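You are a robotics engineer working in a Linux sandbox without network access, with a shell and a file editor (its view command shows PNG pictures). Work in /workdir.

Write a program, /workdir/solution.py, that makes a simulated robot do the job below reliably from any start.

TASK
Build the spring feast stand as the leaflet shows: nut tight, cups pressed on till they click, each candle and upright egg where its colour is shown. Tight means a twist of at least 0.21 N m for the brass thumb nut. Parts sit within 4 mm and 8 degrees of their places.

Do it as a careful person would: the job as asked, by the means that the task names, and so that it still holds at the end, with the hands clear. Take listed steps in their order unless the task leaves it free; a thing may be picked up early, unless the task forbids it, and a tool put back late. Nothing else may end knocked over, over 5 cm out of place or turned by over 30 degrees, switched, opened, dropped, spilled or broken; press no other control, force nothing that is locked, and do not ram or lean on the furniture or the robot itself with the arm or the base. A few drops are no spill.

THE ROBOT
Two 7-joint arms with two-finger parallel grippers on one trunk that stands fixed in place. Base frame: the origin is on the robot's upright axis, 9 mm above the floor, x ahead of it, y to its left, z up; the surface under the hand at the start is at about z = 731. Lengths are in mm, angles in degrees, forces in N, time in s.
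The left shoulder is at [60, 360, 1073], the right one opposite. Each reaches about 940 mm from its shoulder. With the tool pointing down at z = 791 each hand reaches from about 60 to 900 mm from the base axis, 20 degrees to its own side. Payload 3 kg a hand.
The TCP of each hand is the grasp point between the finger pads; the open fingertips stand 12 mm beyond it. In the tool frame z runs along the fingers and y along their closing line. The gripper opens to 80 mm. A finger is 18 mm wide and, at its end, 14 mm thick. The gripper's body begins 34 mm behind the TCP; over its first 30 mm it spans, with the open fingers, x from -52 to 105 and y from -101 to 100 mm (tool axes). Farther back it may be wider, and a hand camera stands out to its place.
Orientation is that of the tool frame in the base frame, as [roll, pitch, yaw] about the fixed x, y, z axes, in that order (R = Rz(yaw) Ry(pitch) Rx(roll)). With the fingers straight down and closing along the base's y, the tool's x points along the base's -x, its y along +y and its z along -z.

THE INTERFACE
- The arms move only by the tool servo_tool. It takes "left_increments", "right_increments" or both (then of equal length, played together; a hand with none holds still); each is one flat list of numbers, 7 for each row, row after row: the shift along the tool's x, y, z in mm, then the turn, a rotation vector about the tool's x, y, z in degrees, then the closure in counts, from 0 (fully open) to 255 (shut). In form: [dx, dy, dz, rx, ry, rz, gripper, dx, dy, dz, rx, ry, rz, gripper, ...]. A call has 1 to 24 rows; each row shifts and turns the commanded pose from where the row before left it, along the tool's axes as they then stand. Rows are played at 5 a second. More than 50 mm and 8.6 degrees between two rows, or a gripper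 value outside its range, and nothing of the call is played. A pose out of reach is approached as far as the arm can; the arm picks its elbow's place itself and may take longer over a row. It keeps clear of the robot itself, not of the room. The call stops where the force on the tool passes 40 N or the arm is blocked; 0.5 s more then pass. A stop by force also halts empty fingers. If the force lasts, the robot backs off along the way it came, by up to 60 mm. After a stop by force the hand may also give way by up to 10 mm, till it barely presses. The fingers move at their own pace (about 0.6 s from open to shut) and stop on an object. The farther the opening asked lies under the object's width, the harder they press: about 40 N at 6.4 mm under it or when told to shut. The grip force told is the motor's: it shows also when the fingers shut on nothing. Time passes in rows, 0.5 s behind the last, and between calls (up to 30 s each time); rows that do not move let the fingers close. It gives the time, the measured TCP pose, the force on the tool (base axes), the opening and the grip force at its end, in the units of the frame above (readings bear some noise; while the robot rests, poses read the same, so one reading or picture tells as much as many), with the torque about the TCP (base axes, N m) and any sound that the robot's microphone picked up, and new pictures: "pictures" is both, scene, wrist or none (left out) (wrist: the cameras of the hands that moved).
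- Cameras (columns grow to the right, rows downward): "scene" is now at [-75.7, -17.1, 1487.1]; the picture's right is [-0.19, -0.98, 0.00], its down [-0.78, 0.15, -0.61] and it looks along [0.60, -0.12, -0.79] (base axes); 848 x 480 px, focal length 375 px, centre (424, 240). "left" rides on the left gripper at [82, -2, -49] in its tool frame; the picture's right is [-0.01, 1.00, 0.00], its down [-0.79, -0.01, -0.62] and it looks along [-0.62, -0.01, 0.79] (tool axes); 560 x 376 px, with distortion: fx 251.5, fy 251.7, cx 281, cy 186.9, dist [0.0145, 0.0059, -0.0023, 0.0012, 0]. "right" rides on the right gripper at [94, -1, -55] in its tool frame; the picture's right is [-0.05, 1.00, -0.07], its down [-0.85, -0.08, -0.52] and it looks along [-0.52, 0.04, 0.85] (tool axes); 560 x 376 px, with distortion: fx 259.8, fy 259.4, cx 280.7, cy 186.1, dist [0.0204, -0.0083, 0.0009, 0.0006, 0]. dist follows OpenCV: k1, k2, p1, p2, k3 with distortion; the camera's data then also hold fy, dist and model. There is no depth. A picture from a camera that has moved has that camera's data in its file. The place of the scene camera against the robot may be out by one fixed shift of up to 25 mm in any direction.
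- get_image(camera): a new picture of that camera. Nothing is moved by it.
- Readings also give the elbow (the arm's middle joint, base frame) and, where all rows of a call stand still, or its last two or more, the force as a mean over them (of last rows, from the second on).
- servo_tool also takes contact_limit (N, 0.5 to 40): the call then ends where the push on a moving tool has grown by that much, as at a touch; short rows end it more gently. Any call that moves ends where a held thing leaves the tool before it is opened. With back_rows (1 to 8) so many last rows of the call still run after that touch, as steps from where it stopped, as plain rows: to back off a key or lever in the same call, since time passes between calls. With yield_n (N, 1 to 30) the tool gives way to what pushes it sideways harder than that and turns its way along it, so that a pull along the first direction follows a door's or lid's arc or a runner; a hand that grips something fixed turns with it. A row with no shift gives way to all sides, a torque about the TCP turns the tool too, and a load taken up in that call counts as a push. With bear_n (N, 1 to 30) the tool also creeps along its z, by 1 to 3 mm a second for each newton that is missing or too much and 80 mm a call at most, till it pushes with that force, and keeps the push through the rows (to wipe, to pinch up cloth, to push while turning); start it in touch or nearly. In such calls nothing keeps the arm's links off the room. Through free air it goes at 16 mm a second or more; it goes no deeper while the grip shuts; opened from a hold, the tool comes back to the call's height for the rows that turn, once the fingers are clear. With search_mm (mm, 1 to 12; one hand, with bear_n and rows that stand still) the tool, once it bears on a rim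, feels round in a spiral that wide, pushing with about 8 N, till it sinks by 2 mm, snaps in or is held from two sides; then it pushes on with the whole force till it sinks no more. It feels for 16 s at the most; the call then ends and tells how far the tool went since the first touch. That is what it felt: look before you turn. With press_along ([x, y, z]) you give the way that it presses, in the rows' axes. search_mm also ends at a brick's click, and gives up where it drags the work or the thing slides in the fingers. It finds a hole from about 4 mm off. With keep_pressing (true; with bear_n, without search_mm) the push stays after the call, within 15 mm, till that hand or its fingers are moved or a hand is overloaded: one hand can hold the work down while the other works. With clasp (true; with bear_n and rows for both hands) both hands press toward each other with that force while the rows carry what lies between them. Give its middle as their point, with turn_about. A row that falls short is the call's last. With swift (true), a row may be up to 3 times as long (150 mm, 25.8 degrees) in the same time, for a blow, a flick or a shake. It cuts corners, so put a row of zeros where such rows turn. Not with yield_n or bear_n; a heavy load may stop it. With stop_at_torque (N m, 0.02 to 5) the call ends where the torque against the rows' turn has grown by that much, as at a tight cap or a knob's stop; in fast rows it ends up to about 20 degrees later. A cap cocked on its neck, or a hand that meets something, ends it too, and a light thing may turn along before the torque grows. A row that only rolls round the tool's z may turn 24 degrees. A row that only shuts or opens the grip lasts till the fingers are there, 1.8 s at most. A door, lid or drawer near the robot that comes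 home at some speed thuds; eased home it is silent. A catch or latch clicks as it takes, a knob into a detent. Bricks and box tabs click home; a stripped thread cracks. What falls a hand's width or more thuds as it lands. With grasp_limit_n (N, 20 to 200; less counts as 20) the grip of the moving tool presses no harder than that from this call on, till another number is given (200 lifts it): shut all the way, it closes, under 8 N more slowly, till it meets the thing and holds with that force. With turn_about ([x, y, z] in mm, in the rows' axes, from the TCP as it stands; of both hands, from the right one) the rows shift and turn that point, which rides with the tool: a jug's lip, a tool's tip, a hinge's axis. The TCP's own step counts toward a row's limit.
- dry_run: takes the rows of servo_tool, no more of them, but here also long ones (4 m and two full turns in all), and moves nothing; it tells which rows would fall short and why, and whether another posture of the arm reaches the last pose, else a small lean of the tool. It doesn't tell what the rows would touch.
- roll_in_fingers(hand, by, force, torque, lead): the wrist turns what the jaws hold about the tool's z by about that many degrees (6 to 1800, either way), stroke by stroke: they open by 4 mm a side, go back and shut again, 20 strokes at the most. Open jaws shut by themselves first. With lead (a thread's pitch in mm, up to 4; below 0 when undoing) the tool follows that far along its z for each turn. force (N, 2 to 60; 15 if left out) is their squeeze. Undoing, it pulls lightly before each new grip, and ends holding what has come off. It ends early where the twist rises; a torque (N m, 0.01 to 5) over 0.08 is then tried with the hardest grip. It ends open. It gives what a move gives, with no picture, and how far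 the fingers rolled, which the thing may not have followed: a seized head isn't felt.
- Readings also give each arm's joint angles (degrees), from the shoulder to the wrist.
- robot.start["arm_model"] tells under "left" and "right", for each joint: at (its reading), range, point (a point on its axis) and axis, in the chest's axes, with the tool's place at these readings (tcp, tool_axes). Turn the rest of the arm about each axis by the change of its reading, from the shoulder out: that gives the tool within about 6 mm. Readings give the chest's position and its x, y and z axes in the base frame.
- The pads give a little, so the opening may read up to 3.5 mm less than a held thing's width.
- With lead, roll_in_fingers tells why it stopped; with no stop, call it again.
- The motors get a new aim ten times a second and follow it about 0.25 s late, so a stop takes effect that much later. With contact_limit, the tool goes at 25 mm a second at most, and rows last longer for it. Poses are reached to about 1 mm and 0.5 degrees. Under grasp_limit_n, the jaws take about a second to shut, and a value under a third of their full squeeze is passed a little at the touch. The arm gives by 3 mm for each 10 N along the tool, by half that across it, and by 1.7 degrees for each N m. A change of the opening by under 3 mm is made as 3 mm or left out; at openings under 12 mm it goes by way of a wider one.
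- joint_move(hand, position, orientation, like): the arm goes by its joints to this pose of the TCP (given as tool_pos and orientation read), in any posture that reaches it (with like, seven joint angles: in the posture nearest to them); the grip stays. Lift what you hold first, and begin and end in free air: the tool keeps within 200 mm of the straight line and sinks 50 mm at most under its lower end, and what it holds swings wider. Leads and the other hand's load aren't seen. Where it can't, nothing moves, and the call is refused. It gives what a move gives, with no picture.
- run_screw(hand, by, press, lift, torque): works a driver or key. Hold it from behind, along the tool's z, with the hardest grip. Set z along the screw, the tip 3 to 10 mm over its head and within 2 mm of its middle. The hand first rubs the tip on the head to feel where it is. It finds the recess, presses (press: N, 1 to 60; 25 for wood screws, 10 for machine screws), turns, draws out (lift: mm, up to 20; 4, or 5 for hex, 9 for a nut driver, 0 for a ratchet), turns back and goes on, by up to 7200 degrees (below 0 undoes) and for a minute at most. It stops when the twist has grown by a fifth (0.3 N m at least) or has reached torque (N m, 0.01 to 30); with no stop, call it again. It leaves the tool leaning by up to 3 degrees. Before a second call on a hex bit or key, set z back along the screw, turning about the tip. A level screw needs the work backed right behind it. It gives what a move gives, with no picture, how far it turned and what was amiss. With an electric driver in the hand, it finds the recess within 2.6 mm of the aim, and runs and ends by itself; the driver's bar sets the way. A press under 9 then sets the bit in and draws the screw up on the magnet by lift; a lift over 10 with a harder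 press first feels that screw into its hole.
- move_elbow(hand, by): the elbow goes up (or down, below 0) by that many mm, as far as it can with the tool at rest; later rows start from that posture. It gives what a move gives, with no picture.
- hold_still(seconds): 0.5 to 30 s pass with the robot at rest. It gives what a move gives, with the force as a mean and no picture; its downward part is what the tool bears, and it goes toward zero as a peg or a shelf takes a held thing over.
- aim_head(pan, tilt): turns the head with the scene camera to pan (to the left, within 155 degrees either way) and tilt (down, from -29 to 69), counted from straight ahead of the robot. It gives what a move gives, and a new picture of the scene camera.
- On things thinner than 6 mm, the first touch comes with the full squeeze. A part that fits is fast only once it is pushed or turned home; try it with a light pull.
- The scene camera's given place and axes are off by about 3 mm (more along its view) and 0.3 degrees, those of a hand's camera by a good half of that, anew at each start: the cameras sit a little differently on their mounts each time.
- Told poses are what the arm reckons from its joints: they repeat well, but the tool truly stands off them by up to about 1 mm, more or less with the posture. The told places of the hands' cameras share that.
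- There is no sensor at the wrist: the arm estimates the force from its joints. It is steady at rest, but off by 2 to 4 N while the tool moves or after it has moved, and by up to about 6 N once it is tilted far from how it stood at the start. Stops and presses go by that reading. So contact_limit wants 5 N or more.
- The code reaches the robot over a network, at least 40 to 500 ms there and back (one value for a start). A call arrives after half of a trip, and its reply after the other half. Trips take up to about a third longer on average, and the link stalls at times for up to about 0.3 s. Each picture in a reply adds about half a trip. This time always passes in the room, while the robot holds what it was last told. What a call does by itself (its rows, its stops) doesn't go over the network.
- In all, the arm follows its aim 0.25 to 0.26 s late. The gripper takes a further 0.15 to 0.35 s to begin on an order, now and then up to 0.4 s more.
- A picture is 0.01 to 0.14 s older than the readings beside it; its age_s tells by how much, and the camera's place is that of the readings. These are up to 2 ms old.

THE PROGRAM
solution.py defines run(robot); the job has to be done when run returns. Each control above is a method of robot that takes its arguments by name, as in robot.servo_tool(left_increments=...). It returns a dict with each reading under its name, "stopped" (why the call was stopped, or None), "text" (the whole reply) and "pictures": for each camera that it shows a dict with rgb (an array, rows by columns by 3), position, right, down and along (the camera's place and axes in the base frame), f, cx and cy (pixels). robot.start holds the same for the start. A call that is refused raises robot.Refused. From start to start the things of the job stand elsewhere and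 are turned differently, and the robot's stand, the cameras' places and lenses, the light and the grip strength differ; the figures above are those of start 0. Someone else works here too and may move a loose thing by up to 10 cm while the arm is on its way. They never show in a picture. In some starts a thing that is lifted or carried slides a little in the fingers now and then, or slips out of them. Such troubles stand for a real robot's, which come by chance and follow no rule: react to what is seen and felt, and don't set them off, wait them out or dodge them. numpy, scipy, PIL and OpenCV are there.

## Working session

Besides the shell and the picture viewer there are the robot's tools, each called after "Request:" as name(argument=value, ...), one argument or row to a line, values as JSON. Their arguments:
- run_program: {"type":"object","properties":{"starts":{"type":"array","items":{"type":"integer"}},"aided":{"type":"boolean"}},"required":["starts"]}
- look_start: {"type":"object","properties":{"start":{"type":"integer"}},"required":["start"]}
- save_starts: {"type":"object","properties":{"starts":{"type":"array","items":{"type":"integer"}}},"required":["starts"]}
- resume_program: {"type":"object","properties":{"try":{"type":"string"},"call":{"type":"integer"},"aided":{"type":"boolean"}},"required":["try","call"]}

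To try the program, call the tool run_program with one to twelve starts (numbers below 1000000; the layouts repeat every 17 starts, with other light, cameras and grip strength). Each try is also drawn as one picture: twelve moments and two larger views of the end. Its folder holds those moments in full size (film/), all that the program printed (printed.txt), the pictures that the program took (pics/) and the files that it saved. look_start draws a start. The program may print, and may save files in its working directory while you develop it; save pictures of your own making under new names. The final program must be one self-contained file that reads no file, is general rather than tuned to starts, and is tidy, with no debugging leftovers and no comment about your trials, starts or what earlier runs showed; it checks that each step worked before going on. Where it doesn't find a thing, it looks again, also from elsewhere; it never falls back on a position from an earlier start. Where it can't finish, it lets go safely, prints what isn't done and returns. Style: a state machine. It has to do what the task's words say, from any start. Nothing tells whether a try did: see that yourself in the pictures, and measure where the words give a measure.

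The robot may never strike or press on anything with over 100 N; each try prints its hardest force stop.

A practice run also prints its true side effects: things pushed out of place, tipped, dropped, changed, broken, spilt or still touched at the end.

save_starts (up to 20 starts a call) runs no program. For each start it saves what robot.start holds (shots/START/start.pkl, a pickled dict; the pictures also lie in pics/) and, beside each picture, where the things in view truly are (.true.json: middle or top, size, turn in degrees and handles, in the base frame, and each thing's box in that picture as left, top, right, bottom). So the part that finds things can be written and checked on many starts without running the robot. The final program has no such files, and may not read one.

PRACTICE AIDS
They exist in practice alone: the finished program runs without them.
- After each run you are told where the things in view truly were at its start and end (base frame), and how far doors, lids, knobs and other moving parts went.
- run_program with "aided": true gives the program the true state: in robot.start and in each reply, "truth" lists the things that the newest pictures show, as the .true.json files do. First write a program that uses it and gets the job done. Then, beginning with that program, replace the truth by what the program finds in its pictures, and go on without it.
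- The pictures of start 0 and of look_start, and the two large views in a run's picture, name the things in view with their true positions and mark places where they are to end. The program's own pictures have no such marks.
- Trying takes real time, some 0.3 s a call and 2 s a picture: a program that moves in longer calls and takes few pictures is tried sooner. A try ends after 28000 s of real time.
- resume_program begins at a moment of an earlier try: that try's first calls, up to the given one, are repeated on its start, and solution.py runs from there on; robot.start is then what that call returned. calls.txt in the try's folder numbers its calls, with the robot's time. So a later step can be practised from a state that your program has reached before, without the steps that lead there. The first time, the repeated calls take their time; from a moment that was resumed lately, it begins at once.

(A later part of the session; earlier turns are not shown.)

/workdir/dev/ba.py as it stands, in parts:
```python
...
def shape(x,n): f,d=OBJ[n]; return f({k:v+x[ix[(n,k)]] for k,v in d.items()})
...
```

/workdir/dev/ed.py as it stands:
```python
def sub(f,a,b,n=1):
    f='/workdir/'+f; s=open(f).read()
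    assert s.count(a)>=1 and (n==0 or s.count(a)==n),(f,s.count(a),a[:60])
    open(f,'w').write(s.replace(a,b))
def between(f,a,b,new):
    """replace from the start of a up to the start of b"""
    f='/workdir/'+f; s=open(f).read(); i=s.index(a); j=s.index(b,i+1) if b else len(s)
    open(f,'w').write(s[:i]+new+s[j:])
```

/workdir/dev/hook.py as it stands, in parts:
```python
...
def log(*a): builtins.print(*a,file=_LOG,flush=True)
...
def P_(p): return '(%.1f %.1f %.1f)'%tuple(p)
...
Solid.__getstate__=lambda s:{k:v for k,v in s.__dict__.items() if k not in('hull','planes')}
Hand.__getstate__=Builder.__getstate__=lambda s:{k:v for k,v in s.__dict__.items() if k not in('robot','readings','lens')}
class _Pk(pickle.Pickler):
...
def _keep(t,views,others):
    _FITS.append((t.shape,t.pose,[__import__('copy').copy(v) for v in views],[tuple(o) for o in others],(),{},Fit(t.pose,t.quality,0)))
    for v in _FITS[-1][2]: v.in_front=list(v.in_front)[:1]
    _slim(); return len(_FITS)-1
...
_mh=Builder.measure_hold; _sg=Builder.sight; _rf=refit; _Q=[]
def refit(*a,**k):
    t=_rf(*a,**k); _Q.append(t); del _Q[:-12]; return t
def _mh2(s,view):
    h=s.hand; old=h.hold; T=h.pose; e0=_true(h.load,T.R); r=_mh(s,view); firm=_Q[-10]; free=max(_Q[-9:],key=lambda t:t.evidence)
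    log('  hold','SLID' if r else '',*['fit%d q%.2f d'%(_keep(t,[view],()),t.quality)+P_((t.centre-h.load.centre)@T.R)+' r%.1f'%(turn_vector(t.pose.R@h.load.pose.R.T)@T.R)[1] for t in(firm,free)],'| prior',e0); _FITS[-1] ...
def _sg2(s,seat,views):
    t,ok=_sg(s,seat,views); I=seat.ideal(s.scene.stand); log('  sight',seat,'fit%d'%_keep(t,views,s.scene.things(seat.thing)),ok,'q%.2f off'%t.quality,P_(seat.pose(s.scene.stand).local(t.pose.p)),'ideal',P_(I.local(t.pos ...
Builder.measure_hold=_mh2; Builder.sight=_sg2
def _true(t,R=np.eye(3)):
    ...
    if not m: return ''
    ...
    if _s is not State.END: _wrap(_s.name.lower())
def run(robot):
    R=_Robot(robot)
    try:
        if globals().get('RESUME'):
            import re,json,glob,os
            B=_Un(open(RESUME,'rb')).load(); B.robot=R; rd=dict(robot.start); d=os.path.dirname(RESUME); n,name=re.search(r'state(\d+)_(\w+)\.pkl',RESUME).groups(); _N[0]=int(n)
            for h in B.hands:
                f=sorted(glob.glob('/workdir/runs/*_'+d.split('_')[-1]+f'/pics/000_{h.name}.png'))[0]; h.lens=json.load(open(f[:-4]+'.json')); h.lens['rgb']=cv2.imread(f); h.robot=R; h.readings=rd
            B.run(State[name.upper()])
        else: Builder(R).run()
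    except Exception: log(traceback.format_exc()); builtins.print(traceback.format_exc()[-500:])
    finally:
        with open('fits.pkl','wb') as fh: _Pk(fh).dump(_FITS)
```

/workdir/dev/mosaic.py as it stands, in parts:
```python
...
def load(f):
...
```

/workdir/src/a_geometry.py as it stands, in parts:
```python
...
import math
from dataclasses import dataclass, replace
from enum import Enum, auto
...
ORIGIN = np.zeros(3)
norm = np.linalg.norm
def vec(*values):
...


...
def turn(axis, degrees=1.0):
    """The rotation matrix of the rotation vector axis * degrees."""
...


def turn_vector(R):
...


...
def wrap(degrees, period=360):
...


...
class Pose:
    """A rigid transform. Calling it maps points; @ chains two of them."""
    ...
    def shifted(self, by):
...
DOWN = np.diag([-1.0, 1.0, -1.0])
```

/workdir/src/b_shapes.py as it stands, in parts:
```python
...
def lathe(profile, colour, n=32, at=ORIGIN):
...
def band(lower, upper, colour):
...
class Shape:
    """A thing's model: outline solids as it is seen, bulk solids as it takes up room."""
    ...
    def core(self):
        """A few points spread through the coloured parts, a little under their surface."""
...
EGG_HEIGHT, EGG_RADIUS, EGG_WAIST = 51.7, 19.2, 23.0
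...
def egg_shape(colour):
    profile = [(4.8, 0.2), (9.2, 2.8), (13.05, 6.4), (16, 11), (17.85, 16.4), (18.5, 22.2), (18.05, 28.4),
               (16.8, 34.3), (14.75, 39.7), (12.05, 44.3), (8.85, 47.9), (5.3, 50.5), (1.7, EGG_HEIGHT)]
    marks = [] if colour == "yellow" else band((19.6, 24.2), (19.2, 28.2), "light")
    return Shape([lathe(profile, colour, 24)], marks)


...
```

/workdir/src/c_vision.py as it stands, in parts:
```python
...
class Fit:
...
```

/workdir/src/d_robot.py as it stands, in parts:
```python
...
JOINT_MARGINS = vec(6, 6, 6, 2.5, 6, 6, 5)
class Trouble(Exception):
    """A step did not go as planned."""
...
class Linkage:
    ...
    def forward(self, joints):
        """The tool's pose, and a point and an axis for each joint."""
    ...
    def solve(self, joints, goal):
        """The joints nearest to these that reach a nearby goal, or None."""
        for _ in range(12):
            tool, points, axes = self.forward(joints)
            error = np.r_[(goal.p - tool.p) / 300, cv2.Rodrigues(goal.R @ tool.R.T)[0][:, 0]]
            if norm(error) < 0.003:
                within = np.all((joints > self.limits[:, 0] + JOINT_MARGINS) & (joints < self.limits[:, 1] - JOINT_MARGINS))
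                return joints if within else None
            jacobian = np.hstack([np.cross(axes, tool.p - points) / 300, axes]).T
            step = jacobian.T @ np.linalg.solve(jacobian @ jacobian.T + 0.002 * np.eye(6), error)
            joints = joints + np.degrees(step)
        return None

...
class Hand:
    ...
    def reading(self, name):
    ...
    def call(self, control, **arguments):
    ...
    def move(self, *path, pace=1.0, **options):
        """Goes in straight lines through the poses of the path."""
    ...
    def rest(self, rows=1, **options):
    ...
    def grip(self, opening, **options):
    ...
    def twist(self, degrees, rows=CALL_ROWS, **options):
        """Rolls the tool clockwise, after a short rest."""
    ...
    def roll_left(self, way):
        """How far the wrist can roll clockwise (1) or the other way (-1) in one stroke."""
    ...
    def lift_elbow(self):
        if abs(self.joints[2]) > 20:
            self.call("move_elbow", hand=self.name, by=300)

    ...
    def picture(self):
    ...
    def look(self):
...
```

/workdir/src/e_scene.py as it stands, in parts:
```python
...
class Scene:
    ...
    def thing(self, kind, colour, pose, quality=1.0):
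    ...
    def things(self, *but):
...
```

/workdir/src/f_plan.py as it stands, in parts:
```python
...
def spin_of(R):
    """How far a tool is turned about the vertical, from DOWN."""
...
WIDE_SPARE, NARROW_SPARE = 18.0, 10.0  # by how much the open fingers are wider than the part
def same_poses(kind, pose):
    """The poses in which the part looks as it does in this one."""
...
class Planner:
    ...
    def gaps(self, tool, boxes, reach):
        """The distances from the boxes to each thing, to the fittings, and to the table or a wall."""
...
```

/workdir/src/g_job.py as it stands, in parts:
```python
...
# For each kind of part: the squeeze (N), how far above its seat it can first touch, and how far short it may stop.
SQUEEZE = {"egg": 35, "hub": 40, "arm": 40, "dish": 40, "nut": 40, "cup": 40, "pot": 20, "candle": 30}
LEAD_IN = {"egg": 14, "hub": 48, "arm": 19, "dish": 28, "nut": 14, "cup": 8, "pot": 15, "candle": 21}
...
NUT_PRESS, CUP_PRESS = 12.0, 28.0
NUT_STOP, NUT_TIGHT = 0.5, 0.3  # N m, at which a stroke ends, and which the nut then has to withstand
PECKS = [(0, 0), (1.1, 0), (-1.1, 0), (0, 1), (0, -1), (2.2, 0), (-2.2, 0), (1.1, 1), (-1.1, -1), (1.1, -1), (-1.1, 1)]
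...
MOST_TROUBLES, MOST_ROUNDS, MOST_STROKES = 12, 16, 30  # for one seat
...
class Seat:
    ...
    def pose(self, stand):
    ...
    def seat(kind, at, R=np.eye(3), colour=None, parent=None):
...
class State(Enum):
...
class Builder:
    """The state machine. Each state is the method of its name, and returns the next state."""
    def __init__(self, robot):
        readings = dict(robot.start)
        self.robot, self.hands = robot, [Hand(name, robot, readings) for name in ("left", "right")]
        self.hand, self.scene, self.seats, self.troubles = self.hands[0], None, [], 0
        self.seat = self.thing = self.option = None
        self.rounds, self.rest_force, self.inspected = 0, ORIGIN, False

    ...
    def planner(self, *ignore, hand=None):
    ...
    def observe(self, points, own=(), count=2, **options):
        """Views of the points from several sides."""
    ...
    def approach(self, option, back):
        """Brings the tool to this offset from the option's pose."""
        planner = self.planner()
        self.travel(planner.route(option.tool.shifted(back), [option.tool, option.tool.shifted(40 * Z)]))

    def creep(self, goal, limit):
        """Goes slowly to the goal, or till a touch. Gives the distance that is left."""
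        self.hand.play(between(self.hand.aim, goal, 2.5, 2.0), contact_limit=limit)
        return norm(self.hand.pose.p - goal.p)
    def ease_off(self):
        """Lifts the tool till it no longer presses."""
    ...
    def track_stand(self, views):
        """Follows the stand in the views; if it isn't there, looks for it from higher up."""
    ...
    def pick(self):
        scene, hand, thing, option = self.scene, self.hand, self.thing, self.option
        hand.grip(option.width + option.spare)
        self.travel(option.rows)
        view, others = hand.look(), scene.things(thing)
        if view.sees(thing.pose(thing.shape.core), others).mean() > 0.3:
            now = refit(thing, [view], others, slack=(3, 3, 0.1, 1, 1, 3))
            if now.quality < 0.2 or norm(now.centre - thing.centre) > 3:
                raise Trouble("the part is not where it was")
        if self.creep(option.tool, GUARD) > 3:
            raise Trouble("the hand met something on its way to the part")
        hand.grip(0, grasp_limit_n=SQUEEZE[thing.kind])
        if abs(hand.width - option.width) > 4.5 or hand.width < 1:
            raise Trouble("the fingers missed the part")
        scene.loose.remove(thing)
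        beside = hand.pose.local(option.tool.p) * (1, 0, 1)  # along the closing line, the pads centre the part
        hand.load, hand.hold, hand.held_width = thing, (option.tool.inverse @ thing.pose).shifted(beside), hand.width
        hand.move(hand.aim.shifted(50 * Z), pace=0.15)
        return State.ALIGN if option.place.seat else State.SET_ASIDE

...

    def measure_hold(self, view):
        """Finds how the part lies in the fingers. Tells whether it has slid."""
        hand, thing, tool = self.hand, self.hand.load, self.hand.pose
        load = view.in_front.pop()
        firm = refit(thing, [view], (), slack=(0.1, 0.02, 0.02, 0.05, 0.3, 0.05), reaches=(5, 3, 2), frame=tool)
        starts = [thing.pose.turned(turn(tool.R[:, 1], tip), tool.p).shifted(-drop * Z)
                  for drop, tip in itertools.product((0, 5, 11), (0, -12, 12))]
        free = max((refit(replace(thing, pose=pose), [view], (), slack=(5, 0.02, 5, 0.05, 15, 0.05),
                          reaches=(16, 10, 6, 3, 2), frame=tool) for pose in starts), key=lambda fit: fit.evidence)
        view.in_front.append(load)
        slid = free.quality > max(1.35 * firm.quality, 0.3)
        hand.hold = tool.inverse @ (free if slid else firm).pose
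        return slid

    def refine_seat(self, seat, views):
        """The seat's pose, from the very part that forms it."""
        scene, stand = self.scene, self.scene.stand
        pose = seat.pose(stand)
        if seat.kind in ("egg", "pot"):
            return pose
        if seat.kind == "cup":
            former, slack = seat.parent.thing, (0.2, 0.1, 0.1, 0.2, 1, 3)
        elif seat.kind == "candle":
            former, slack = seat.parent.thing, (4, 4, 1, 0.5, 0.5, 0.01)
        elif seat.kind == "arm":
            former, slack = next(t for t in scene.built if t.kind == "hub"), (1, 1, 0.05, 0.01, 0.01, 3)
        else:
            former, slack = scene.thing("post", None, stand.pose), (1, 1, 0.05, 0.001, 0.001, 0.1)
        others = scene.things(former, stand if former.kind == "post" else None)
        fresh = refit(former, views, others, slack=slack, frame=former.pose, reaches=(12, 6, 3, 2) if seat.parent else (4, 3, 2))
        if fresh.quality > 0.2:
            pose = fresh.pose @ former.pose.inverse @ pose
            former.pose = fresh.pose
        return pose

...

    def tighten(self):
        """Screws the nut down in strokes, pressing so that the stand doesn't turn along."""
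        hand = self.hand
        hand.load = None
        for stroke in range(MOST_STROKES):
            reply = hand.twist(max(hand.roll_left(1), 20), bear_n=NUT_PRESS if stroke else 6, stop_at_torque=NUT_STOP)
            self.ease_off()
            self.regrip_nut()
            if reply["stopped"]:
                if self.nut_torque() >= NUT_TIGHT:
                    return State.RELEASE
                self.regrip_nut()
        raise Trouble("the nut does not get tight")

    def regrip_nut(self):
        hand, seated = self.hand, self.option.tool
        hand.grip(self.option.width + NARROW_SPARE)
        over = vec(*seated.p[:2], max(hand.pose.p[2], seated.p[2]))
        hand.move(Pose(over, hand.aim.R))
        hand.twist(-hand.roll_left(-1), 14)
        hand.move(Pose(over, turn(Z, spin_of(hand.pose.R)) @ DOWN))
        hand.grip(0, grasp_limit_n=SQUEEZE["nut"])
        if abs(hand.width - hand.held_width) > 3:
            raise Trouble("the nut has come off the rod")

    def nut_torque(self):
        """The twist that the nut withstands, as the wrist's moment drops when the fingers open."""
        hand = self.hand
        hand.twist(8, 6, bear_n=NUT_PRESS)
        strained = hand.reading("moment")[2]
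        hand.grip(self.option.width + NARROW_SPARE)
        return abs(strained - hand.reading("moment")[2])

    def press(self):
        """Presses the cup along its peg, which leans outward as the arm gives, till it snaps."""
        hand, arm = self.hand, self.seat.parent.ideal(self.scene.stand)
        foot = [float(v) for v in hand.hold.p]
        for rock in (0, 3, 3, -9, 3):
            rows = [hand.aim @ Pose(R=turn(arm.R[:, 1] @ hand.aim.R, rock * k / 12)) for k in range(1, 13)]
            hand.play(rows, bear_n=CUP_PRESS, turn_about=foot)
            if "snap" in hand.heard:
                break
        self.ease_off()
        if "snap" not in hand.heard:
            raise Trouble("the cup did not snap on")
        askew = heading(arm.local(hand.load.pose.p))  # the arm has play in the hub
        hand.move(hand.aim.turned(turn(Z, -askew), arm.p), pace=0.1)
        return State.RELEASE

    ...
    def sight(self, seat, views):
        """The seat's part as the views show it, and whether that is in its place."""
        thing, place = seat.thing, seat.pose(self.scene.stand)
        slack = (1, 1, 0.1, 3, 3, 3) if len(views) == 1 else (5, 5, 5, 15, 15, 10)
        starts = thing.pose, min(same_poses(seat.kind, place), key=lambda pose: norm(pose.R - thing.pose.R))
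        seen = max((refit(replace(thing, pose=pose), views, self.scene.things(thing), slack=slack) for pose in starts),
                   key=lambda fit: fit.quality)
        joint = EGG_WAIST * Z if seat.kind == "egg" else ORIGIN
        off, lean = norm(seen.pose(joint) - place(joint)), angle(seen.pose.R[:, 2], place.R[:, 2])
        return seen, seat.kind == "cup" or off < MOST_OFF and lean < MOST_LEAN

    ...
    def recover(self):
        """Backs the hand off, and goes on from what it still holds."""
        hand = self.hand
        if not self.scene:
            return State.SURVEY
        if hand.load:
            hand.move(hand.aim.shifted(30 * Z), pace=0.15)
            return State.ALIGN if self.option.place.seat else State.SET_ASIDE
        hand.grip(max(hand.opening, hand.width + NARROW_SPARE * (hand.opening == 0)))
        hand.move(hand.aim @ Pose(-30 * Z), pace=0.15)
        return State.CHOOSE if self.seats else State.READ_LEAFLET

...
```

```bash
cd /workdir && python3 - <<'E'
exec(open('/workdir/dev/ed.py').read())
G='src/g_job.py'; H='dev/hook.py'
sub('src/b_shapes.py','''    marks = [] if colour == "yellow" else band((19.6, 24.2), (19.2, 28.2), "light")
    return Shape([lathe(profile, colour, 24)], marks)''','''    return Shape([lathe(profile, colour, 24)], band((19.6, 24.2), (19.2, 28.2), "light"))''')
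between(G,'    def measure_hold','    def refine_seat','''    def measure_hold(self, view):
        """Finds how the part lies in the fingers. Tells whether it has slid."""
        return False

''')
sub(G,'''        hand.move(hand.aim.shifted(50 * Z), pace=0.15)
''','''        self.gripped = hand.look()
        hand.move(hand.aim.shifted(50 * Z), pace=0.15)
''')
between(H,'def _mh2','def _sg2','''def _mh2(s,view):
    h=s.hand; T=h.pose; e0=_true(h.load,T.R); k=_keep(h.load,[s.gripped,view],s.scene.things()); old=h.hold; r=_mh(s,view); h.load.pose=T@h.hold
    log('  hold',h.load,'fit%d'%k,'prior',e0,*(['SLID',P_(h.hold(h.load.shape.centre)-old(h.load.shape.centre)),'r%.1f'%turn_vector(h.hold.R@old.R.T)[1],'now',_true(h.load,T.R)] if r else [])); return r
''')
sub(H,"Fit(t.pose,t.quality,0)))","Fit(t.pose,t.quality,0))); _FITS[-1][5].update(kind=t.kind,colour=t.colour,truth=_TR.get('now'))")
sub(H,"Hand.__getstate__=Builder.__getstate__=lambda s:{k:v for k,v in s.__dict__.items() if k not in('robot','readings','lens')}",
 "Hand.__getstate__=Builder.__getstate__=lambda s:{k:({a:b for a,b in v.items() if a not in('pictures','rgb')} if k in('readings','lens') else v) for k,v in s.__dict__.items() if k!='robot'}")
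sub(H,"        else: Builder(R).run()","""        else:
            if robot.start.get('truth'): R.aim_head(pan=150,tilt=0)
            Builder(R).run()""")
sub(H,"_true(t)); return t,ok","_true(t)); _FITS[-1][5].update(place=seat.pose(s.scene.stand),released=seat.thing.pose); return t,ok")
E
cat > dev/x1.py <<'E'
_rl=Builder.read_leaflet
def _rl2(s):
    r=_rl(s); s.seats=[x for x in s.seats if x.kind in('hub','dish','nut')]; s.inspected=True; return r
Builder.read_leaflet=_rl2
def _nt(s):
    h=s.hand
    def tr():
        h.picture(); return [(x['name'][-4:],x['yaw'],x['centre'][2]) for x in _TR['now'] if x['name'].endswith(('nut','stand','block','dish'))]
    log('X',tr(),'M',h.reading('moment')[2],'spin %.1f'%spin_of(h.pose.R))
    for k in range(10):
        h.twist(4,4,bear_n=NUT_PRESS,keep_pressing=True); log('X',tr(),'M',h.reading('moment')[2],'spin %.1f z %.1f'%(spin_of(h.pose.R),h.pose.p[2]))
    h.grip(s.option.width+NARROW_SPARE); log('X open',tr(),'M',h.reading('moment')[2],'spin %.1f'%spin_of(h.pose.R))
    return 1
Builder.nut_torque=_nt
_pk=Builder.park
def _pk2(s,h): _pk(s,h); h.picture()
Builder.park=_pk2
E
./mk "$(cat dev/x1.py)"
```

```text
(no output)
```

Request:
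run_program(
  starts=[23,25],
  aided=true,
)

```text
start 23: the program ran to its end; ended at 385 s after 223 calls; force stops 0; side effects: none; picture: runs/018_start23/film.png
truly, at the start (base frame, mm): copper feast stand middle [490.0, -96.0, 808.0], turned -101.0 degrees; walnut hub block middle [382.0, 211.0, 765.0], turned 160.0 degrees; copper top dish middle [363.0, 309.0, 768.0], turned 108.0 degrees; ribboned wheat pot middle [290.0, 95.0, 788.0], turned 79.0 degrees; brass candle arm middle [492.0, 423.0, 760.0], turned 6.0 degrees; red feast candle middle [622.0, -346.0, 795.0], turned 127.0 degrees; red wooden egg middle [516.0, -348.0, 781.0], turned -80.0 degrees; brass candle arm middle [500.0, 180.0, 768.0], turned 44.0 degrees; blue feast candle middle [595.0, -274.0, 795.0], turned -143.0 degrees; blue wooden egg middle [612.0, -549.0, 771.0], turned 113.0 degrees; brass candle arm middle [657.0, 282.0, 760.0], turned -84.0 degrees; green feast candle middle [579.0, -468.0, 795.0], turned -173.0 degrees; green wooden egg middle [513.0, -411.0, 781.0], turned 28.0 degrees; brass candle arm middle [312.0, -93.0, 760.0], turned -36.0 degrees; yellow feast candle middle [592.0, -399.0, 795.0], turned 45.0 degrees; yellow wooden egg middle [448.0, -406.0, 779.0], turned -61.0 degrees
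truly, at the end (base frame, mm): copper feast stand middle [492.0, -94.0, 808.0], turned -101.0 degrees; walnut hub block middle [492.0, -94.0, 835.0], turned 169.0 degrees; copper top dish middle [492.0, -95.0, 857.0], turned 84.0 degrees; brass candle arm middle [492.0, 423.0, 760.0], turned 6.0 degrees; red feast candle middle [622.0, -346.0, 795.0], turned 127.0 degrees; red wooden egg middle [516.0, -348.0, 781.0], turned -80.0 degrees; brass candle arm middle [500.0, 180.0, 768.0], turned 44.0 degrees; blue feast candle middle [595.0, -274.0, 795.0], turned -143.0 degrees; blue wooden egg middle [612.0, -549.0, 771.0], turned 113.0 degrees; brass candle arm middle [657.0, 282.0, 760.0], turned -84.0 degrees; green feast candle middle [579.0, -468.0, 795.0], turned -173.0 degrees; green wooden egg middle [513.0, -411.0, 781.0], turned 28.0 degrees; yellow feast candle middle [592.0, -399.0, 795.0], turned 45.0 degrees; yellow wooden egg middle [448.0, -406.0, 779.0], turned -61.0 degrees; brass candle cup middle [452.0, -584.0, 761.0], turned 125.0 degrees; brass candle cup middle [410.0, -276.0, 769.0], turned 99.0 degrees
The feast stand is built.

start 25: the program ran to its end; ended at 0 s after 1 calls; force stops 0; side effects: none; picture: runs/018_start25/film.png
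truly, at the start (base frame, mm): copper feast stand middle [447.0, -52.0, 808.0], turned -82.0 degrees; walnut hub block middle [341.0, 252.0, 762.0], turned -99.0 degrees; copper top dish middle [381.0, 345.0, 766.0], turned 97.0 degrees; ribboned wheat pot middle [389.0, 172.0, 796.0], turned 34.0 degrees; brass candle arm middle [621.0, 271.0, 757.0], turned -109.0 degrees; red feast candle middle [515.0, -477.0, 794.0], turned -67.0 degrees; red wooden egg middle [436.0, -325.0, 780.0], turned 98.0 degrees; brass candle arm middle [511.0, 152.0, 766.0], turned -166.0 degrees; yellow feast candle middle [549.0, -380.0, 794.0], turned -159.0 degrees; yellow wooden egg middle [435.0, -392.0, 780.0], turned -32.0 degrees; brass candle arm middle [425.0, 461.0, 757.0], turned -142.0 degrees; green feast candle middle [530.0, -327.0, 794.0], turned -164.0 degrees; green wooden egg middle [368.0, -453.0, 778.0], turned -157.0 degrees; brass candle arm middle [531.0, 393.0, 764.0], turned -95.0 degrees; blue feast candle middle [516.0, -246.0, 794.0], turned 2.0 degrees; blue wooden egg middle [255.0, 20.0, 769.0], turned 105.0 degrees
truly, at the end (base frame, mm): copper feast stand middle [447.0, -52.0, 808.0], turned -82.0 degrees; walnut hub block middle [341.0, 252.0, 762.0], turned -99.0 degrees; copper top dish middle [381.0, 345.0, 766.0], turned 97.0 degrees; ribboned wheat pot middle [389.0, 172.0, 796.0], turned 34.0 degrees; brass candle arm middle [621.0, 271.0, 757.0], turned -109.0 degrees; red feast candle middle [515.0, -477.0, 794.0], turned -67.0 degrees; red wooden egg middle [436.0, -325.0, 780.0], turned 98.0 degrees; brass candle arm middle [511.0, 152.0, 766.0], turned -166.0 degrees; yellow feast candle middle [549.0, -380.0, 794.0], turned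 -159.0 degrees; yellow wooden egg middle [435.0, -392.0, 780.0], turned -32.0 degrees; brass candle arm middle [425.0, 461.0, 757.0], turned -142.0 degrees; green feast candle middle [530.0, -327.0, 794.0], turned -164.0 degrees; green wooden egg middle [368.0, -453.0, 778.0], turned -157.0 degrees; brass candle arm middle [531.0, 393.0, 764.0], turned -95.0 degrees; blue feast candle middle [516.0, -246.0, 794.0], turned 2.0 degrees; blue wooden egg middle [255.0, 20.0, 769.0], turned 105.0 degrees
ead(pan=150,tilt=0)
                                 ~~~~~~~~~~^^^^^^^^^^^^^^^^
  File "solution.py", line 1955, in f
    _N[0]+=1; r=getattr(s.r,name)(**k); h=k.get('hand') or k.get('camera') or ('left' if 'left_increments' in k else 'right')
                ~~~~~~~~~~~~~~~~~^^^^^
           ~~~~~~~~~~~~^^
Refused: no such method
```

```bash
cd /workdir; for s in 23 25; do L=runs/018_start$s/log.txt; grep "^X\|^!!\|^TIGH\|^RELEASE nut\|Error" $L | tr -d "'" | cut -c1-150; grep "stop_a" $L | awk '{printf "%s %s|",$9,$NF}'; echo; done
```

```text
!! pick (hub): the part is not where it was
!! locate (hub): the part is not where it was
TIGHTEN nut #116 t302
X [(tand, -101.0, 808.0), (lock, 169.0, 835.0), (dish, 84.0, 857.0), ( nut, -151.0, 864.0)] M -0.02 spin 28.7
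X [(tand, -101.0, 808.0), (lock, 169.0, 835.0), (dish, 84.0, 857.0), ( nut, -151.0, 864.0)] M 0.3 spin 24.9 z 874.4
X [(tand, -101.0, 808.0), (lock, 169.0, 835.0), (dish, 84.0, 857.0), ( nut, -151.0, 864.0)] M 0.13 spin 20.8 z 873.9
X [(tand, -101.0, 808.0), (lock, 169.0, 835.0), (dish, 84.0, 857.0), ( nut, -151.0, 864.0)] M -0.05 spin 16.9 z 873.4
X [(tand, -101.0, 808.0), (lock, 169.0, 835.0), (dish, 84.0, 857.0), ( nut, -152.0, 864.0)] M 0.18 spin 13.1 z 873.0
X [(tand, -101.0, 808.0), (lock, 169.0, 835.0), (dish, 84.0, 857.0), ( nut, -152.0, 864.0)] M 0.28 spin 9.7 z 872.8
X [(tand, -101.0, 808.0), (lock, 169.0, 835.0), (dish, 84.0, 857.0), ( nut, -152.0, 864.0)] M 0.3 spin 5.5 z 872.4
X [(tand, -101.0, 808.0), (lock, 169.0, 835.0), (dish, 84.0, 857.0), ( nut, -152.0, 864.0)] M 0.25 spin 1.1 z 872.2
X [(tand, -101.0, 808.0), (lock, 169.0, 835.0), (dish, 84.0, 857.0), ( nut, -152.0, 864.0)] M 0.16 spin -2.8 z 871.8
X [(tand, -101.0, 808.0), (lock, 169.0, 835.0), (dish, 84.0, 857.0), ( nut, -153.0, 864.0)] M 0.19 spin -6.8 z 871.1
X [(tand, -101.0, 808.0), (lock, 169.0, 835.0), (dish, 84.0, 857.0), ( nut, -153.0, 864.0)] M 0.03 spin -11.1 z 870.7
X open [(tand, -101.0, 808.0), (lock, 169.0, 835.0), (dish, 84.0, 857.0), ( nut, -153.0, 864.0)] M 0.06 spin -11.4
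RELEASE nut #215 t642
!! The feast stand is built.
879.1) -162|877.6) -162|875.0) -161|873.9) -161|873.8) -161|873.5) -161|873.8) -161|873.7) -161|873.8) -161|873.6) -161|870.1) '}|
```

```bash
cd /workdir && cat runs/018_start25/calls.txt; head -3 runs/018_start23/calls.txt; grep -n -B8 -m1 "^X" runs/018_start23/log.txt | cut -c1-130; ls runs/018_start23/state*
```

```text
1 2.9 s aim_head
2 4.2 s servo_tool
3 5.0 s servo_tool
246-   #186 l servo 1 grasp_=40 (491.1 -94.5 874.9) F(1 2 -0) M -0.06 w 25.0 j3 14 j7 21 
247-   #187 l servo 24 bear_n=12.0 stop_a=0.5 (489.1 -95.5 870.1) F(3 2 1) M -0.29 w 24.5 j3 38 j7 -100 {'stopped': 'stopped in ro
248-   #188 l servo 1 (489.1 -95.5 870.1) F(2 1 1) M -0.06 w 36.5 j3 38 j7 -100 
249-   #189 l servo 1 (491.4 -94.0 875.0) F(0 1 0) M -0.1 w 36.5 j3 38 j7 -100 
250-   #190 l servo 14 (491.8 -93.9 874.8) F(1 2 -1) M 0.02 w 36.5 j3 4 j7 77 
251-   #191 l servo 1 (491.7 -94.2 874.9) F(0 2 0) M -0.02 w 36.5 j3 4 j7 77 
252-   #192 l servo 1 grasp_=40 (491.7 -94.2 874.9) F(-1 4 3) M -0.02 w 25.0 j3 4 j7 77 
253-   #193 pic
254:X [('tand', -101.0, 808.0), ('lock', 169.0, 835.0), ('dish', 84.0, 857.0), (' nut', -151.0, 864.0)] M -0.02 spin 28.7
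runs/018_start23/state0030_choose.pkl
runs/018_start23/state0040_recover.pkl
runs/018_start23/state0042_choose.pkl
runs/018_start23/state0047_recover.pkl
runs/018_start23/state0049_choose.pkl
runs/018_start23/state0062_align.pkl
runs/018_start23/state0072_choose.pkl
runs/018_start23/state0085_align.pkl
runs/018_start23/state0095_choose.pkl
runs/018_start23/state0109_align.pkl
runs/018_start23/state0116_tighten.pkl
runs/018_start23/state0219_choose.pkl
runs/018_start23/state0219_inspect.pklcat: runs/018_start25/calls.txt: No such file or directory
```

```bash
cd /workdir && cat > dev/x2.py <<'E'
def _tg(s):
    h=s.hand; h.load=None; seated=s.option.tool
    def tr():
        h.picture(); return [x['yaw'] for x in _TR['now'] if x['name'].endswith(('nut','stand'))]
    def goto(spin,closed):
        h.grip(s.option.width+NARROW_SPARE); P=Pose(seated.p,turn(Z,spin)@DOWN); h.move(P); h.move(P)
        if closed: h.grip(0,grasp_limit_n=200)
    def go(by,rows,closed,thr,bear=12):
        goto(0,closed); a=spin_of(h.pose.R); gf=h.reading('gripper_force')
        r=h.twist(by,rows,**({'stop_at_torque':thr} if thr else {}),**({'bear_n':bear} if closed and bear else {}))
        log('X',by,rows,'closed' if closed else 'open','thr',thr,'turned %.0f'%wrap(a-spin_of(h.pose.R)),'dz %.1f'%(h.pose.p[2]-seated.p[2]),'M',h.reading('moment')[2],'gf',gf,tr() if closed else '',(r['stopped'] or '')[10:75])
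    log('X',tr())
    for thr in(.15,.25,.35): go(100,24,0,thr)
    for k in range(5): go(30,24,1,.3)
    for thr in(.4,.5,.6,.8): go(30,24,1,thr)
    for thr in(.5,.7): go(100,14,1,thr)
    go(60,24,1,0); go(60,9,1,0)
    for thr in(.2,.3,.4): go(-15,24,1,thr)
    return State.END
Builder.tighten=_tg
RESUME='/workdir/runs/018_start23/state0116_tighten.pkl'
E
./mk "$(cat dev/x2.py)"
```

```text
(no output)
```

Request:
resume_program(
  try="018_start23",
  call=186,
  aided=true,
)

```text
start 23: the program ran to its end; ended at 532 s after 109 calls; force stops 0; side effects: kh nut is still touched; picture: runs/019_start23/film.png
truly, at the start (base frame, mm): copper feast stand middle [490.0, -96.0, 808.0], turned -101.0 degrees; walnut hub block middle [382.0, 211.0, 765.0], turned 160.0 degrees; copper top dish middle [363.0, 309.0, 768.0], turned 108.0 degrees; ribboned wheat pot middle [290.0, 95.0, 788.0], turned 79.0 degrees; brass candle arm middle [492.0, 423.0, 760.0], turned 6.0 degrees; red feast candle middle [622.0, -346.0, 795.0], turned 127.0 degrees; red wooden egg middle [516.0, -348.0, 781.0], turned -80.0 degrees; brass candle arm middle [500.0, 180.0, 768.0], turned 44.0 degrees; blue feast candle middle [595.0, -274.0, 795.0], turned -143.0 degrees; blue wooden egg middle [612.0, -549.0, 771.0], turned 113.0 degrees; brass candle arm middle [657.0, 282.0, 760.0], turned -84.0 degrees; green feast candle middle [579.0, -468.0, 795.0], turned -173.0 degrees; green wooden egg middle [513.0, -411.0, 781.0], turned 28.0 degrees; brass candle arm middle [312.0, -93.0, 760.0], turned -36.0 degrees; yellow feast candle middle [592.0, -399.0, 795.0], turned 45.0 degrees; yellow wooden egg middle [448.0, -406.0, 779.0], turned -61.0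 degrees
truly, at the end (base frame, mm): copper feast stand middle [493.0, -94.0, 808.0], turned -100.0 degrees; walnut hub block middle [493.0, -94.0, 835.0], turned 171.0 degrees; copper top dish middle [493.0, -95.0, 857.0], turned 89.0 degrees; red feast candle middle [622.0, -346.0, 795.0], turned 127.0 degrees; red wooden egg middle [516.0, -348.0, 781.0], turned -80.0 degrees; blue feast candle middle [595.0, -274.0, 795.0], turned -143.0 degrees; blue wooden egg middle [612.0, -549.0, 771.0], turned 113.0 degrees; brass candle arm middle [657.0, 282.0, 760.0], turned -84.0 degrees; green feast candle middle [579.0, -468.0, 795.0], turned -173.0 degrees; green wooden egg middle [513.0, -411.0, 781.0], turned 28.0 degrees; yellow feast candle middle [592.0, -399.0, 795.0], turned 45.0 degrees; yellow wooden egg middle [448.0, -406.0, 779.0], turned -61.0 degrees; brass thumb nut middle [493.0, -94.0, 864.0], turned -148.0 degrees; brass candle cup middle [452.0, -584.0, 761.0], turned 125.0 degrees; brass candle cup middle [410.0, -276.0, 769.0], turned 99.0 degrees; brass candle cup middle [601.0, -227.0, 761.0], turned -103.0 degrees
Not done: nut
```

```bash
cd /workdir && grep "^X\|Error" runs/019_start23/log.txt | sed 's/(left hand): the torque//' | cut -c1-150
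```

```text
X [-101.0]
X 100 24 open thr 0.15 turned 20 dz -1.0 M 0.0 gf 0.0   row 8  grew by the amount asked; the comm
X 100 24 open thr 0.25 turned 99 dz 0.2 M 0.15 gf 0.1   row 24  grew by the amount asked; the com
X 100 24 open thr 0.35 turned 100 dz 0.4 M -0.18 gf 0.0  
X 30 24 closed thr 0.3 turned 29 dz -0.9 M 0.04 gf 38.1 [-101.0] 
X 30 24 closed thr 0.3 turned 9 dz -1.9 M -0.11 gf 38.4 [-100.0]  row 11  grew by the amount asked; the com
X 30 24 closed thr 0.3 turned 10 dz -0.8 M -0.31 gf 38.1 [-100.0]  row 11  grew by the amount asked; the com
X 30 24 closed thr 0.3 turned 5 dz -1.1 M 0.12 gf 38.1 [-100.0]  row 8  grew by the amount asked; the comm
X 30 24 closed thr 0.3 turned 8 dz -0.6 M -0.22 gf 37.7 [-100.0]  row 10  grew by the amount asked; the com
X 30 24 closed thr 0.4 turned 11 dz -0.9 M -0.06 gf 38.2 [-100.0]  row 12  grew by the amount asked; the com
X 30 24 closed thr 0.5 turned 14 dz -1.4 M 0.17 gf 38.4 [-100.0]  row 15  grew by the amount asked; the com
X 30 24 closed thr 0.6 turned 29 dz -2.8 M 0.22 gf 37.7 [-100.0] 
X 30 24 closed thr 0.8 turned 30 dz -3.0 M 0.04 gf 38.2 [-100.0] 
X 100 14 closed thr 0.5 turned 100 dz -4.9 M 0.02 gf 38.1 [-100.0] 
X 100 14 closed thr 0.7 turned 100 dz -4.8 M 0.0 gf 38.0 [-100.0] 
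X 60 24 closed thr 0 turned 59 dz -4.6 M 0.03 gf 37.4 [-100.0] 
X 60 9 closed thr 0 turned 59 dz -4.5 M 0.12 gf 37.9 [-100.0] 
X -15 24 closed thr 0.2 turned -1 dz -0.3 M 0.12 gf 37.8 [-100.0]  row 6  grew by the amount asked; the comm
X -15 24 closed thr 0.3 turned -14 dz -1.6 M -0.19 gf 37.9 [-100.0] 
X -15 24 closed thr 0.4 turned -14 dz -2.1 M -0.27 gf 38.1 [-100.0] 
```

```bash
cd /workdir; L=runs/017_start23/log.txt; sed -n '/^ALIGN red candle/,/^VERIFY/p' $L | grep -v " pic" | cut -c1-140 | tail -11; grep -B12 "did not snap" $L | cut -c1-140; grep "fit11[3-8]" $L | cut -c1-140
```

```text
  hold SLID fit157 q0.24 d(0.0 0.0 -0.0) r0.0 fit158 q0.46 d(-2.3 0.0 0.7) r3.0 | prior err(-0.0 -0.4 1.2) tilt 20/20 dyaw -0
  fit159 r129 [741, 743] d (1.5 0.1 -0.0) rot (-0.0 0.0 -0.4) sup 0.66 len 1444
  fit160 r18 [741, 743] d (-1.0 -1.4 0.0) rot (0.1 -0.3 -0.0) sup 0.92 len 434
INSERT red candle #743 t1860
   #744 r servo 7 (465.6 -182.7 966.8) F(2 1 3) M 0.27 w 18.2 j3 6 j7 1 
   #745 r servo 4 contac=9.0 (466.0 -181.3 952.0) F(3 1 2) M 0.28 w 18.2 j3 7 j7 2 
   #746 r servo 17 contac=6.5 (467.1 -181.2 923.7) F(2 -1 4) M 0.22 w 18.2 j3 7 j7 2 {'stopped': 'stopped in row 14 (right hand): the force 
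RELEASE red candle #746 t1875
   #747 r servo 1 (467.3 -180.4 923.4) F(-1 -0 1) M 0.1 w 28.2 j3 7 j7 2 
   #748 r servo 6 (463.7 -182.6 963.1) F(3 -0 2) M -0.13 w 28.2 j3 7 j7 2 
VERIFY red candle #748 t1882
INSERT cup #617 t1490
   #618 r servo 4 (473.2 -181.2 903.6) F(2 -0 2) M 0.27 w 19.2 j3 58 j7 6 
   #619 r servo 4 contac=9.0 (473.6 -179.0 889.3) F(2 -1 2) M 0.13 w 19.2 j3 62 j7 12 
   #620 r servo 12 contac=6.5 (474.8 -179.4 879.8) F(2 -2 4) M 0.18 w 19.0 j3 60 j7 16 {'stopped': 'stopped in row 6 (right hand): the force
PRESS cup #620 t1499
   #621 r servo 12 bear_n=28.0 (476.3 -179.9 872.9) F(0 -9 27) M 0.25 w 18.8 j3 57 j7 19 
   #622 r servo 12 bear_n=28.0 (476.2 -181.1 872.6) F(1 -7 26) M 0.26 w 18.8 j3 60 j7 14 
   #623 r servo 12 bear_n=28.0 (476.5 -182.0 872.1) F(1 -8 27) M 0.07 w 18.8 j3 63 j7 11 
   #624 r servo 12 bear_n=28.0 (477.1 -178.4 872.0) F(-1 -8 30) M 0.12 w 18.8 j3 53 j7 23 
   #625 r servo 12 bear_n=28.0 (476.7 -179.2 872.2) F(0 -6 26) M 0.2 w 18.8 j3 56 j7 18 
   #626 r servo 3 (475.1 -178.4 876.4) F(2 -1 9) M 0.1 w 18.8 j3 58 j7 16 
   #627 r servo 1 (474.8 -178.1 878.5) F(2 -2 2) M -0.01 w 18.8 j3 58 j7 16 
!! press (cup): the cup did not snap on
  fit113 r44 [579, 581] d (-0.1 -0.0 0.0) rot (-0.1 -3.6 -3.1) sup 0.64 len 455
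  fit114 r129 [592] d (-3.4 0.5 -0.0) rot (0.0 -0.0 -1.0) sup 0.74 len 808
  sight cup fit115 True q0.93 off (-1.7 2.9 -0.0) ideal (0.2 -1.5 -2.2) tilt 2.8 
  fit116 r18 [609] d (-0.1 -0.7 0.0) rot (0.1 -0.2 0.1) sup 0.95 len 312
  hold SLID fit117 q0.44 d(-0.1 0.0 -0.0) r-0.0 fit118 q0.63 d(2.3 0.0 -1.5) r0.5 | prior 
```

```bash
cd /workdir && python3 - <<'E'
exec(open('/workdir/dev/ed.py').read())
G='src/g_job.py'; D='src/d_robot.py'
between(G,'    def tighten(self','    def press(self','''    def tighten(self):
        """Screws the nut down in strokes, pressing so that the stand doesn't turn along.

        Once the nut is tight, the fingers slide round it, and the press makes them sink as they do.
        """
        hand = self.hand
        hand.load = None
        for stroke in range(MOST_STROKES):
            height = hand.pose.p[2]
            reply = hand.twist(max(hand.roll_left(1), 20), bear_n=NUT_PRESS if stroke else 6, stop_at_torque=NUT_LIMIT)
            resisted = reply["stopped"] or height - hand.pose.p[2] > 3
            self.regrip_nut()
            if resisted:
                if self.nut_twist() >= NUT_TIGHT:
                    return State.RELEASE
                self.regrip_nut()
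        raise Trouble("the nut does not get tight")

    def regrip_nut(self):
        hand, seated = self.hand, self.option.tool
        hand.grip(self.option.width + NARROW_SPARE)
        over = vec(*seated.p[:2], max(hand.pose.p[2], seated.p[2] + 1.5))
        hand.move(Pose(over, hand.aim.R))
        hand.twist(-hand.roll_left(-1), 14)
        hand.move(Pose(over, turn(Z, spin_of(hand.pose.R)) @ DOWN))
        hand.grip(0, grasp_limit_n=SQUEEZE["nut"])
        if abs(hand.width - hand.held_width) > 3:
            raise Trouble("the nut has come off the rod")

    def nut_twist(self, degrees=35):
        """The twist that the nut withstands; none if it still turns.

        Sliding fingers go the way of their force, so its part round the nut
        is to the press as their way round the nut is to their sinking.
        """
        hand, radius = self.hand, self.option.width / 2
        hand.rest(5, bear_n=NUT_PRESS, keep_pressing=True)
        height = hand.pose.p[2]
        hand.twist(degrees, 12, bear_n=NUT_PRESS)
        sunk = height - hand.pose.p[2]
        return NUT_PRESS * radius * math.radians(degrees) / sunk * radius / 1000 if sunk > 1.2 else 0.0

''')
sub(G,'''        hand, seated = self.hand, self.option.tool
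        hand.grip(self''','''        hand, seated = self.hand, self.option.tool
        self.ease_off()
        hand.grip(self''')
sub(G,'NUT_STOP, NUT_TIGHT = 0.5, 0.3  # N m, at which a stroke ends, and which the nut then has to withstand','NUT_TIGHT, NUT_LIMIT = 0.25, 0.7  # N m, which the nut has to withstand, and at which a stroke is cut short')
sub(G,'{"egg": 35, "hub": 40, "arm": 40, "dish": 40, "nut": 40, "cup": 40, "pot": 20, "candle": 30}','{"egg": 35, "hub": 40, "arm": 200, "dish": 200, "nut": 200, "cup": 200, "pot": 20, "candle": 30}')
between(G,'        thing, place = seat.thing, seat.pose','        off, lean = ','''        thing, place = seat.thing, seat.pose(self.scene.stand)
        joint = EGG_WAIST * Z if seat.kind == "egg" else ORIGIN
        slack = (0.3, 0.3, 0.02, 3, 3, 3) if len(views) == 1 else (2, 2, 2, 10, 10, 10)
        starts = thing.pose, min(same_poses(seat.kind, place), key=lambda pose: norm(pose.R - thing.pose.R))
        seen = max((refit(replace(thing, pose=pose), views, self.scene.things(thing), slack=slack, frame=Pose(pose(joint)))
                    for pose in starts), key=lambda fit: fit.quality)
''')
sub(G,'''            hand.move(hand.aim.shifted(30 * Z), pace=0.15)
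            return State.ALIGN if self.option.place.seat else State.SET_ASIDE
''','''            planner = self.planner()
            if planner.gaps(hand.pose, planner.boxes, 15).min() < 15:
                hand.move(hand.aim.shifted(30 * Z), pace=0.15)
            self.misses += 1
            return State.ALIGN if self.option.place.seat and self.misses < 2 else State.SET_ASIDE
''')
sub(G,"        self.gripped = hand.look()\n","        self.gripped, self.misses = hand.look(), 0\n")
sub(G,"self.rounds, self.rest_force, self.inspected = 0, ORIGIN, False","self.rounds, self.misses, self.rest_force, self.gripped, self.inspected = 0, 0, ORIGIN, None, False")
sub(D,'''        for _ in range(12):
            tool, points, axes = self.forward(joints)
            error''','''        low = np.minimum(self.limits[:, 0] + JOINT_MARGINS, joints - 0.2)
        high = np.maximum(self.limits[:, 1] - JOINT_MARGINS, joints + 0.2)
        for _ in range(12):
            tool, points, axes = self.forward(joints)
            error''')
between(D,'                within = np.all','            jacobian = np.hstack','''                return joints if np.all((joints > low) & (joints < high)) else None
''')
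sub(D,'''            self.call("move_elbow", hand=self.name, by=300)''','''            with suppress(self.robot.Refused):
                self.call("move_elbow", hand=self.name, by=300)''')
sub('src/a_geometry.py','from dataclasses','from contextlib import suppress\nfrom dataclasses')
H='dev/hook.py'
sub(H,"            if robot.start.get('truth'): R.aim_head(pan=150,tilt=0)","""            if robot.start.get('truth'):
                try: R.aim_head(pan=150,tilt=0)
                except robot.Refused as e: log('!! aim_head',e); _N[0]-=1""")
sub(H,"def run(robot):","""_ntw=Builder.nut_twist
def _ntw2(s):
    r=_ntw(s); log('  twist %.2f'%r,'grip',s.hand.reading('gripper_force')); return r
Builder.nut_twist=_ntw2
def run(robot):""")
E
cat > dev/x3.py <<'E'
MOST_OFF,MOST_LEAN=7,16
_vf=Builder.verify
def _vf2(s):
    seat=s.seat; r=_vf(s)
    if seat.kind=='egg' and seat.thing:
        views=s.observe(seat.thing.pose(seat.thing.shape.core[:12]),[seat.thing]); s.track_stand(views); s.sight(seat,views)
    return r
Builder.verify=_vf2
E
./mk "$(cat dev/x3.py)"; (while true; do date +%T; free -m | sed -n 2p; uptime; sleep 120; done > /tmp/mon.txt 2>&1 &)
```

```text
(no output)
```

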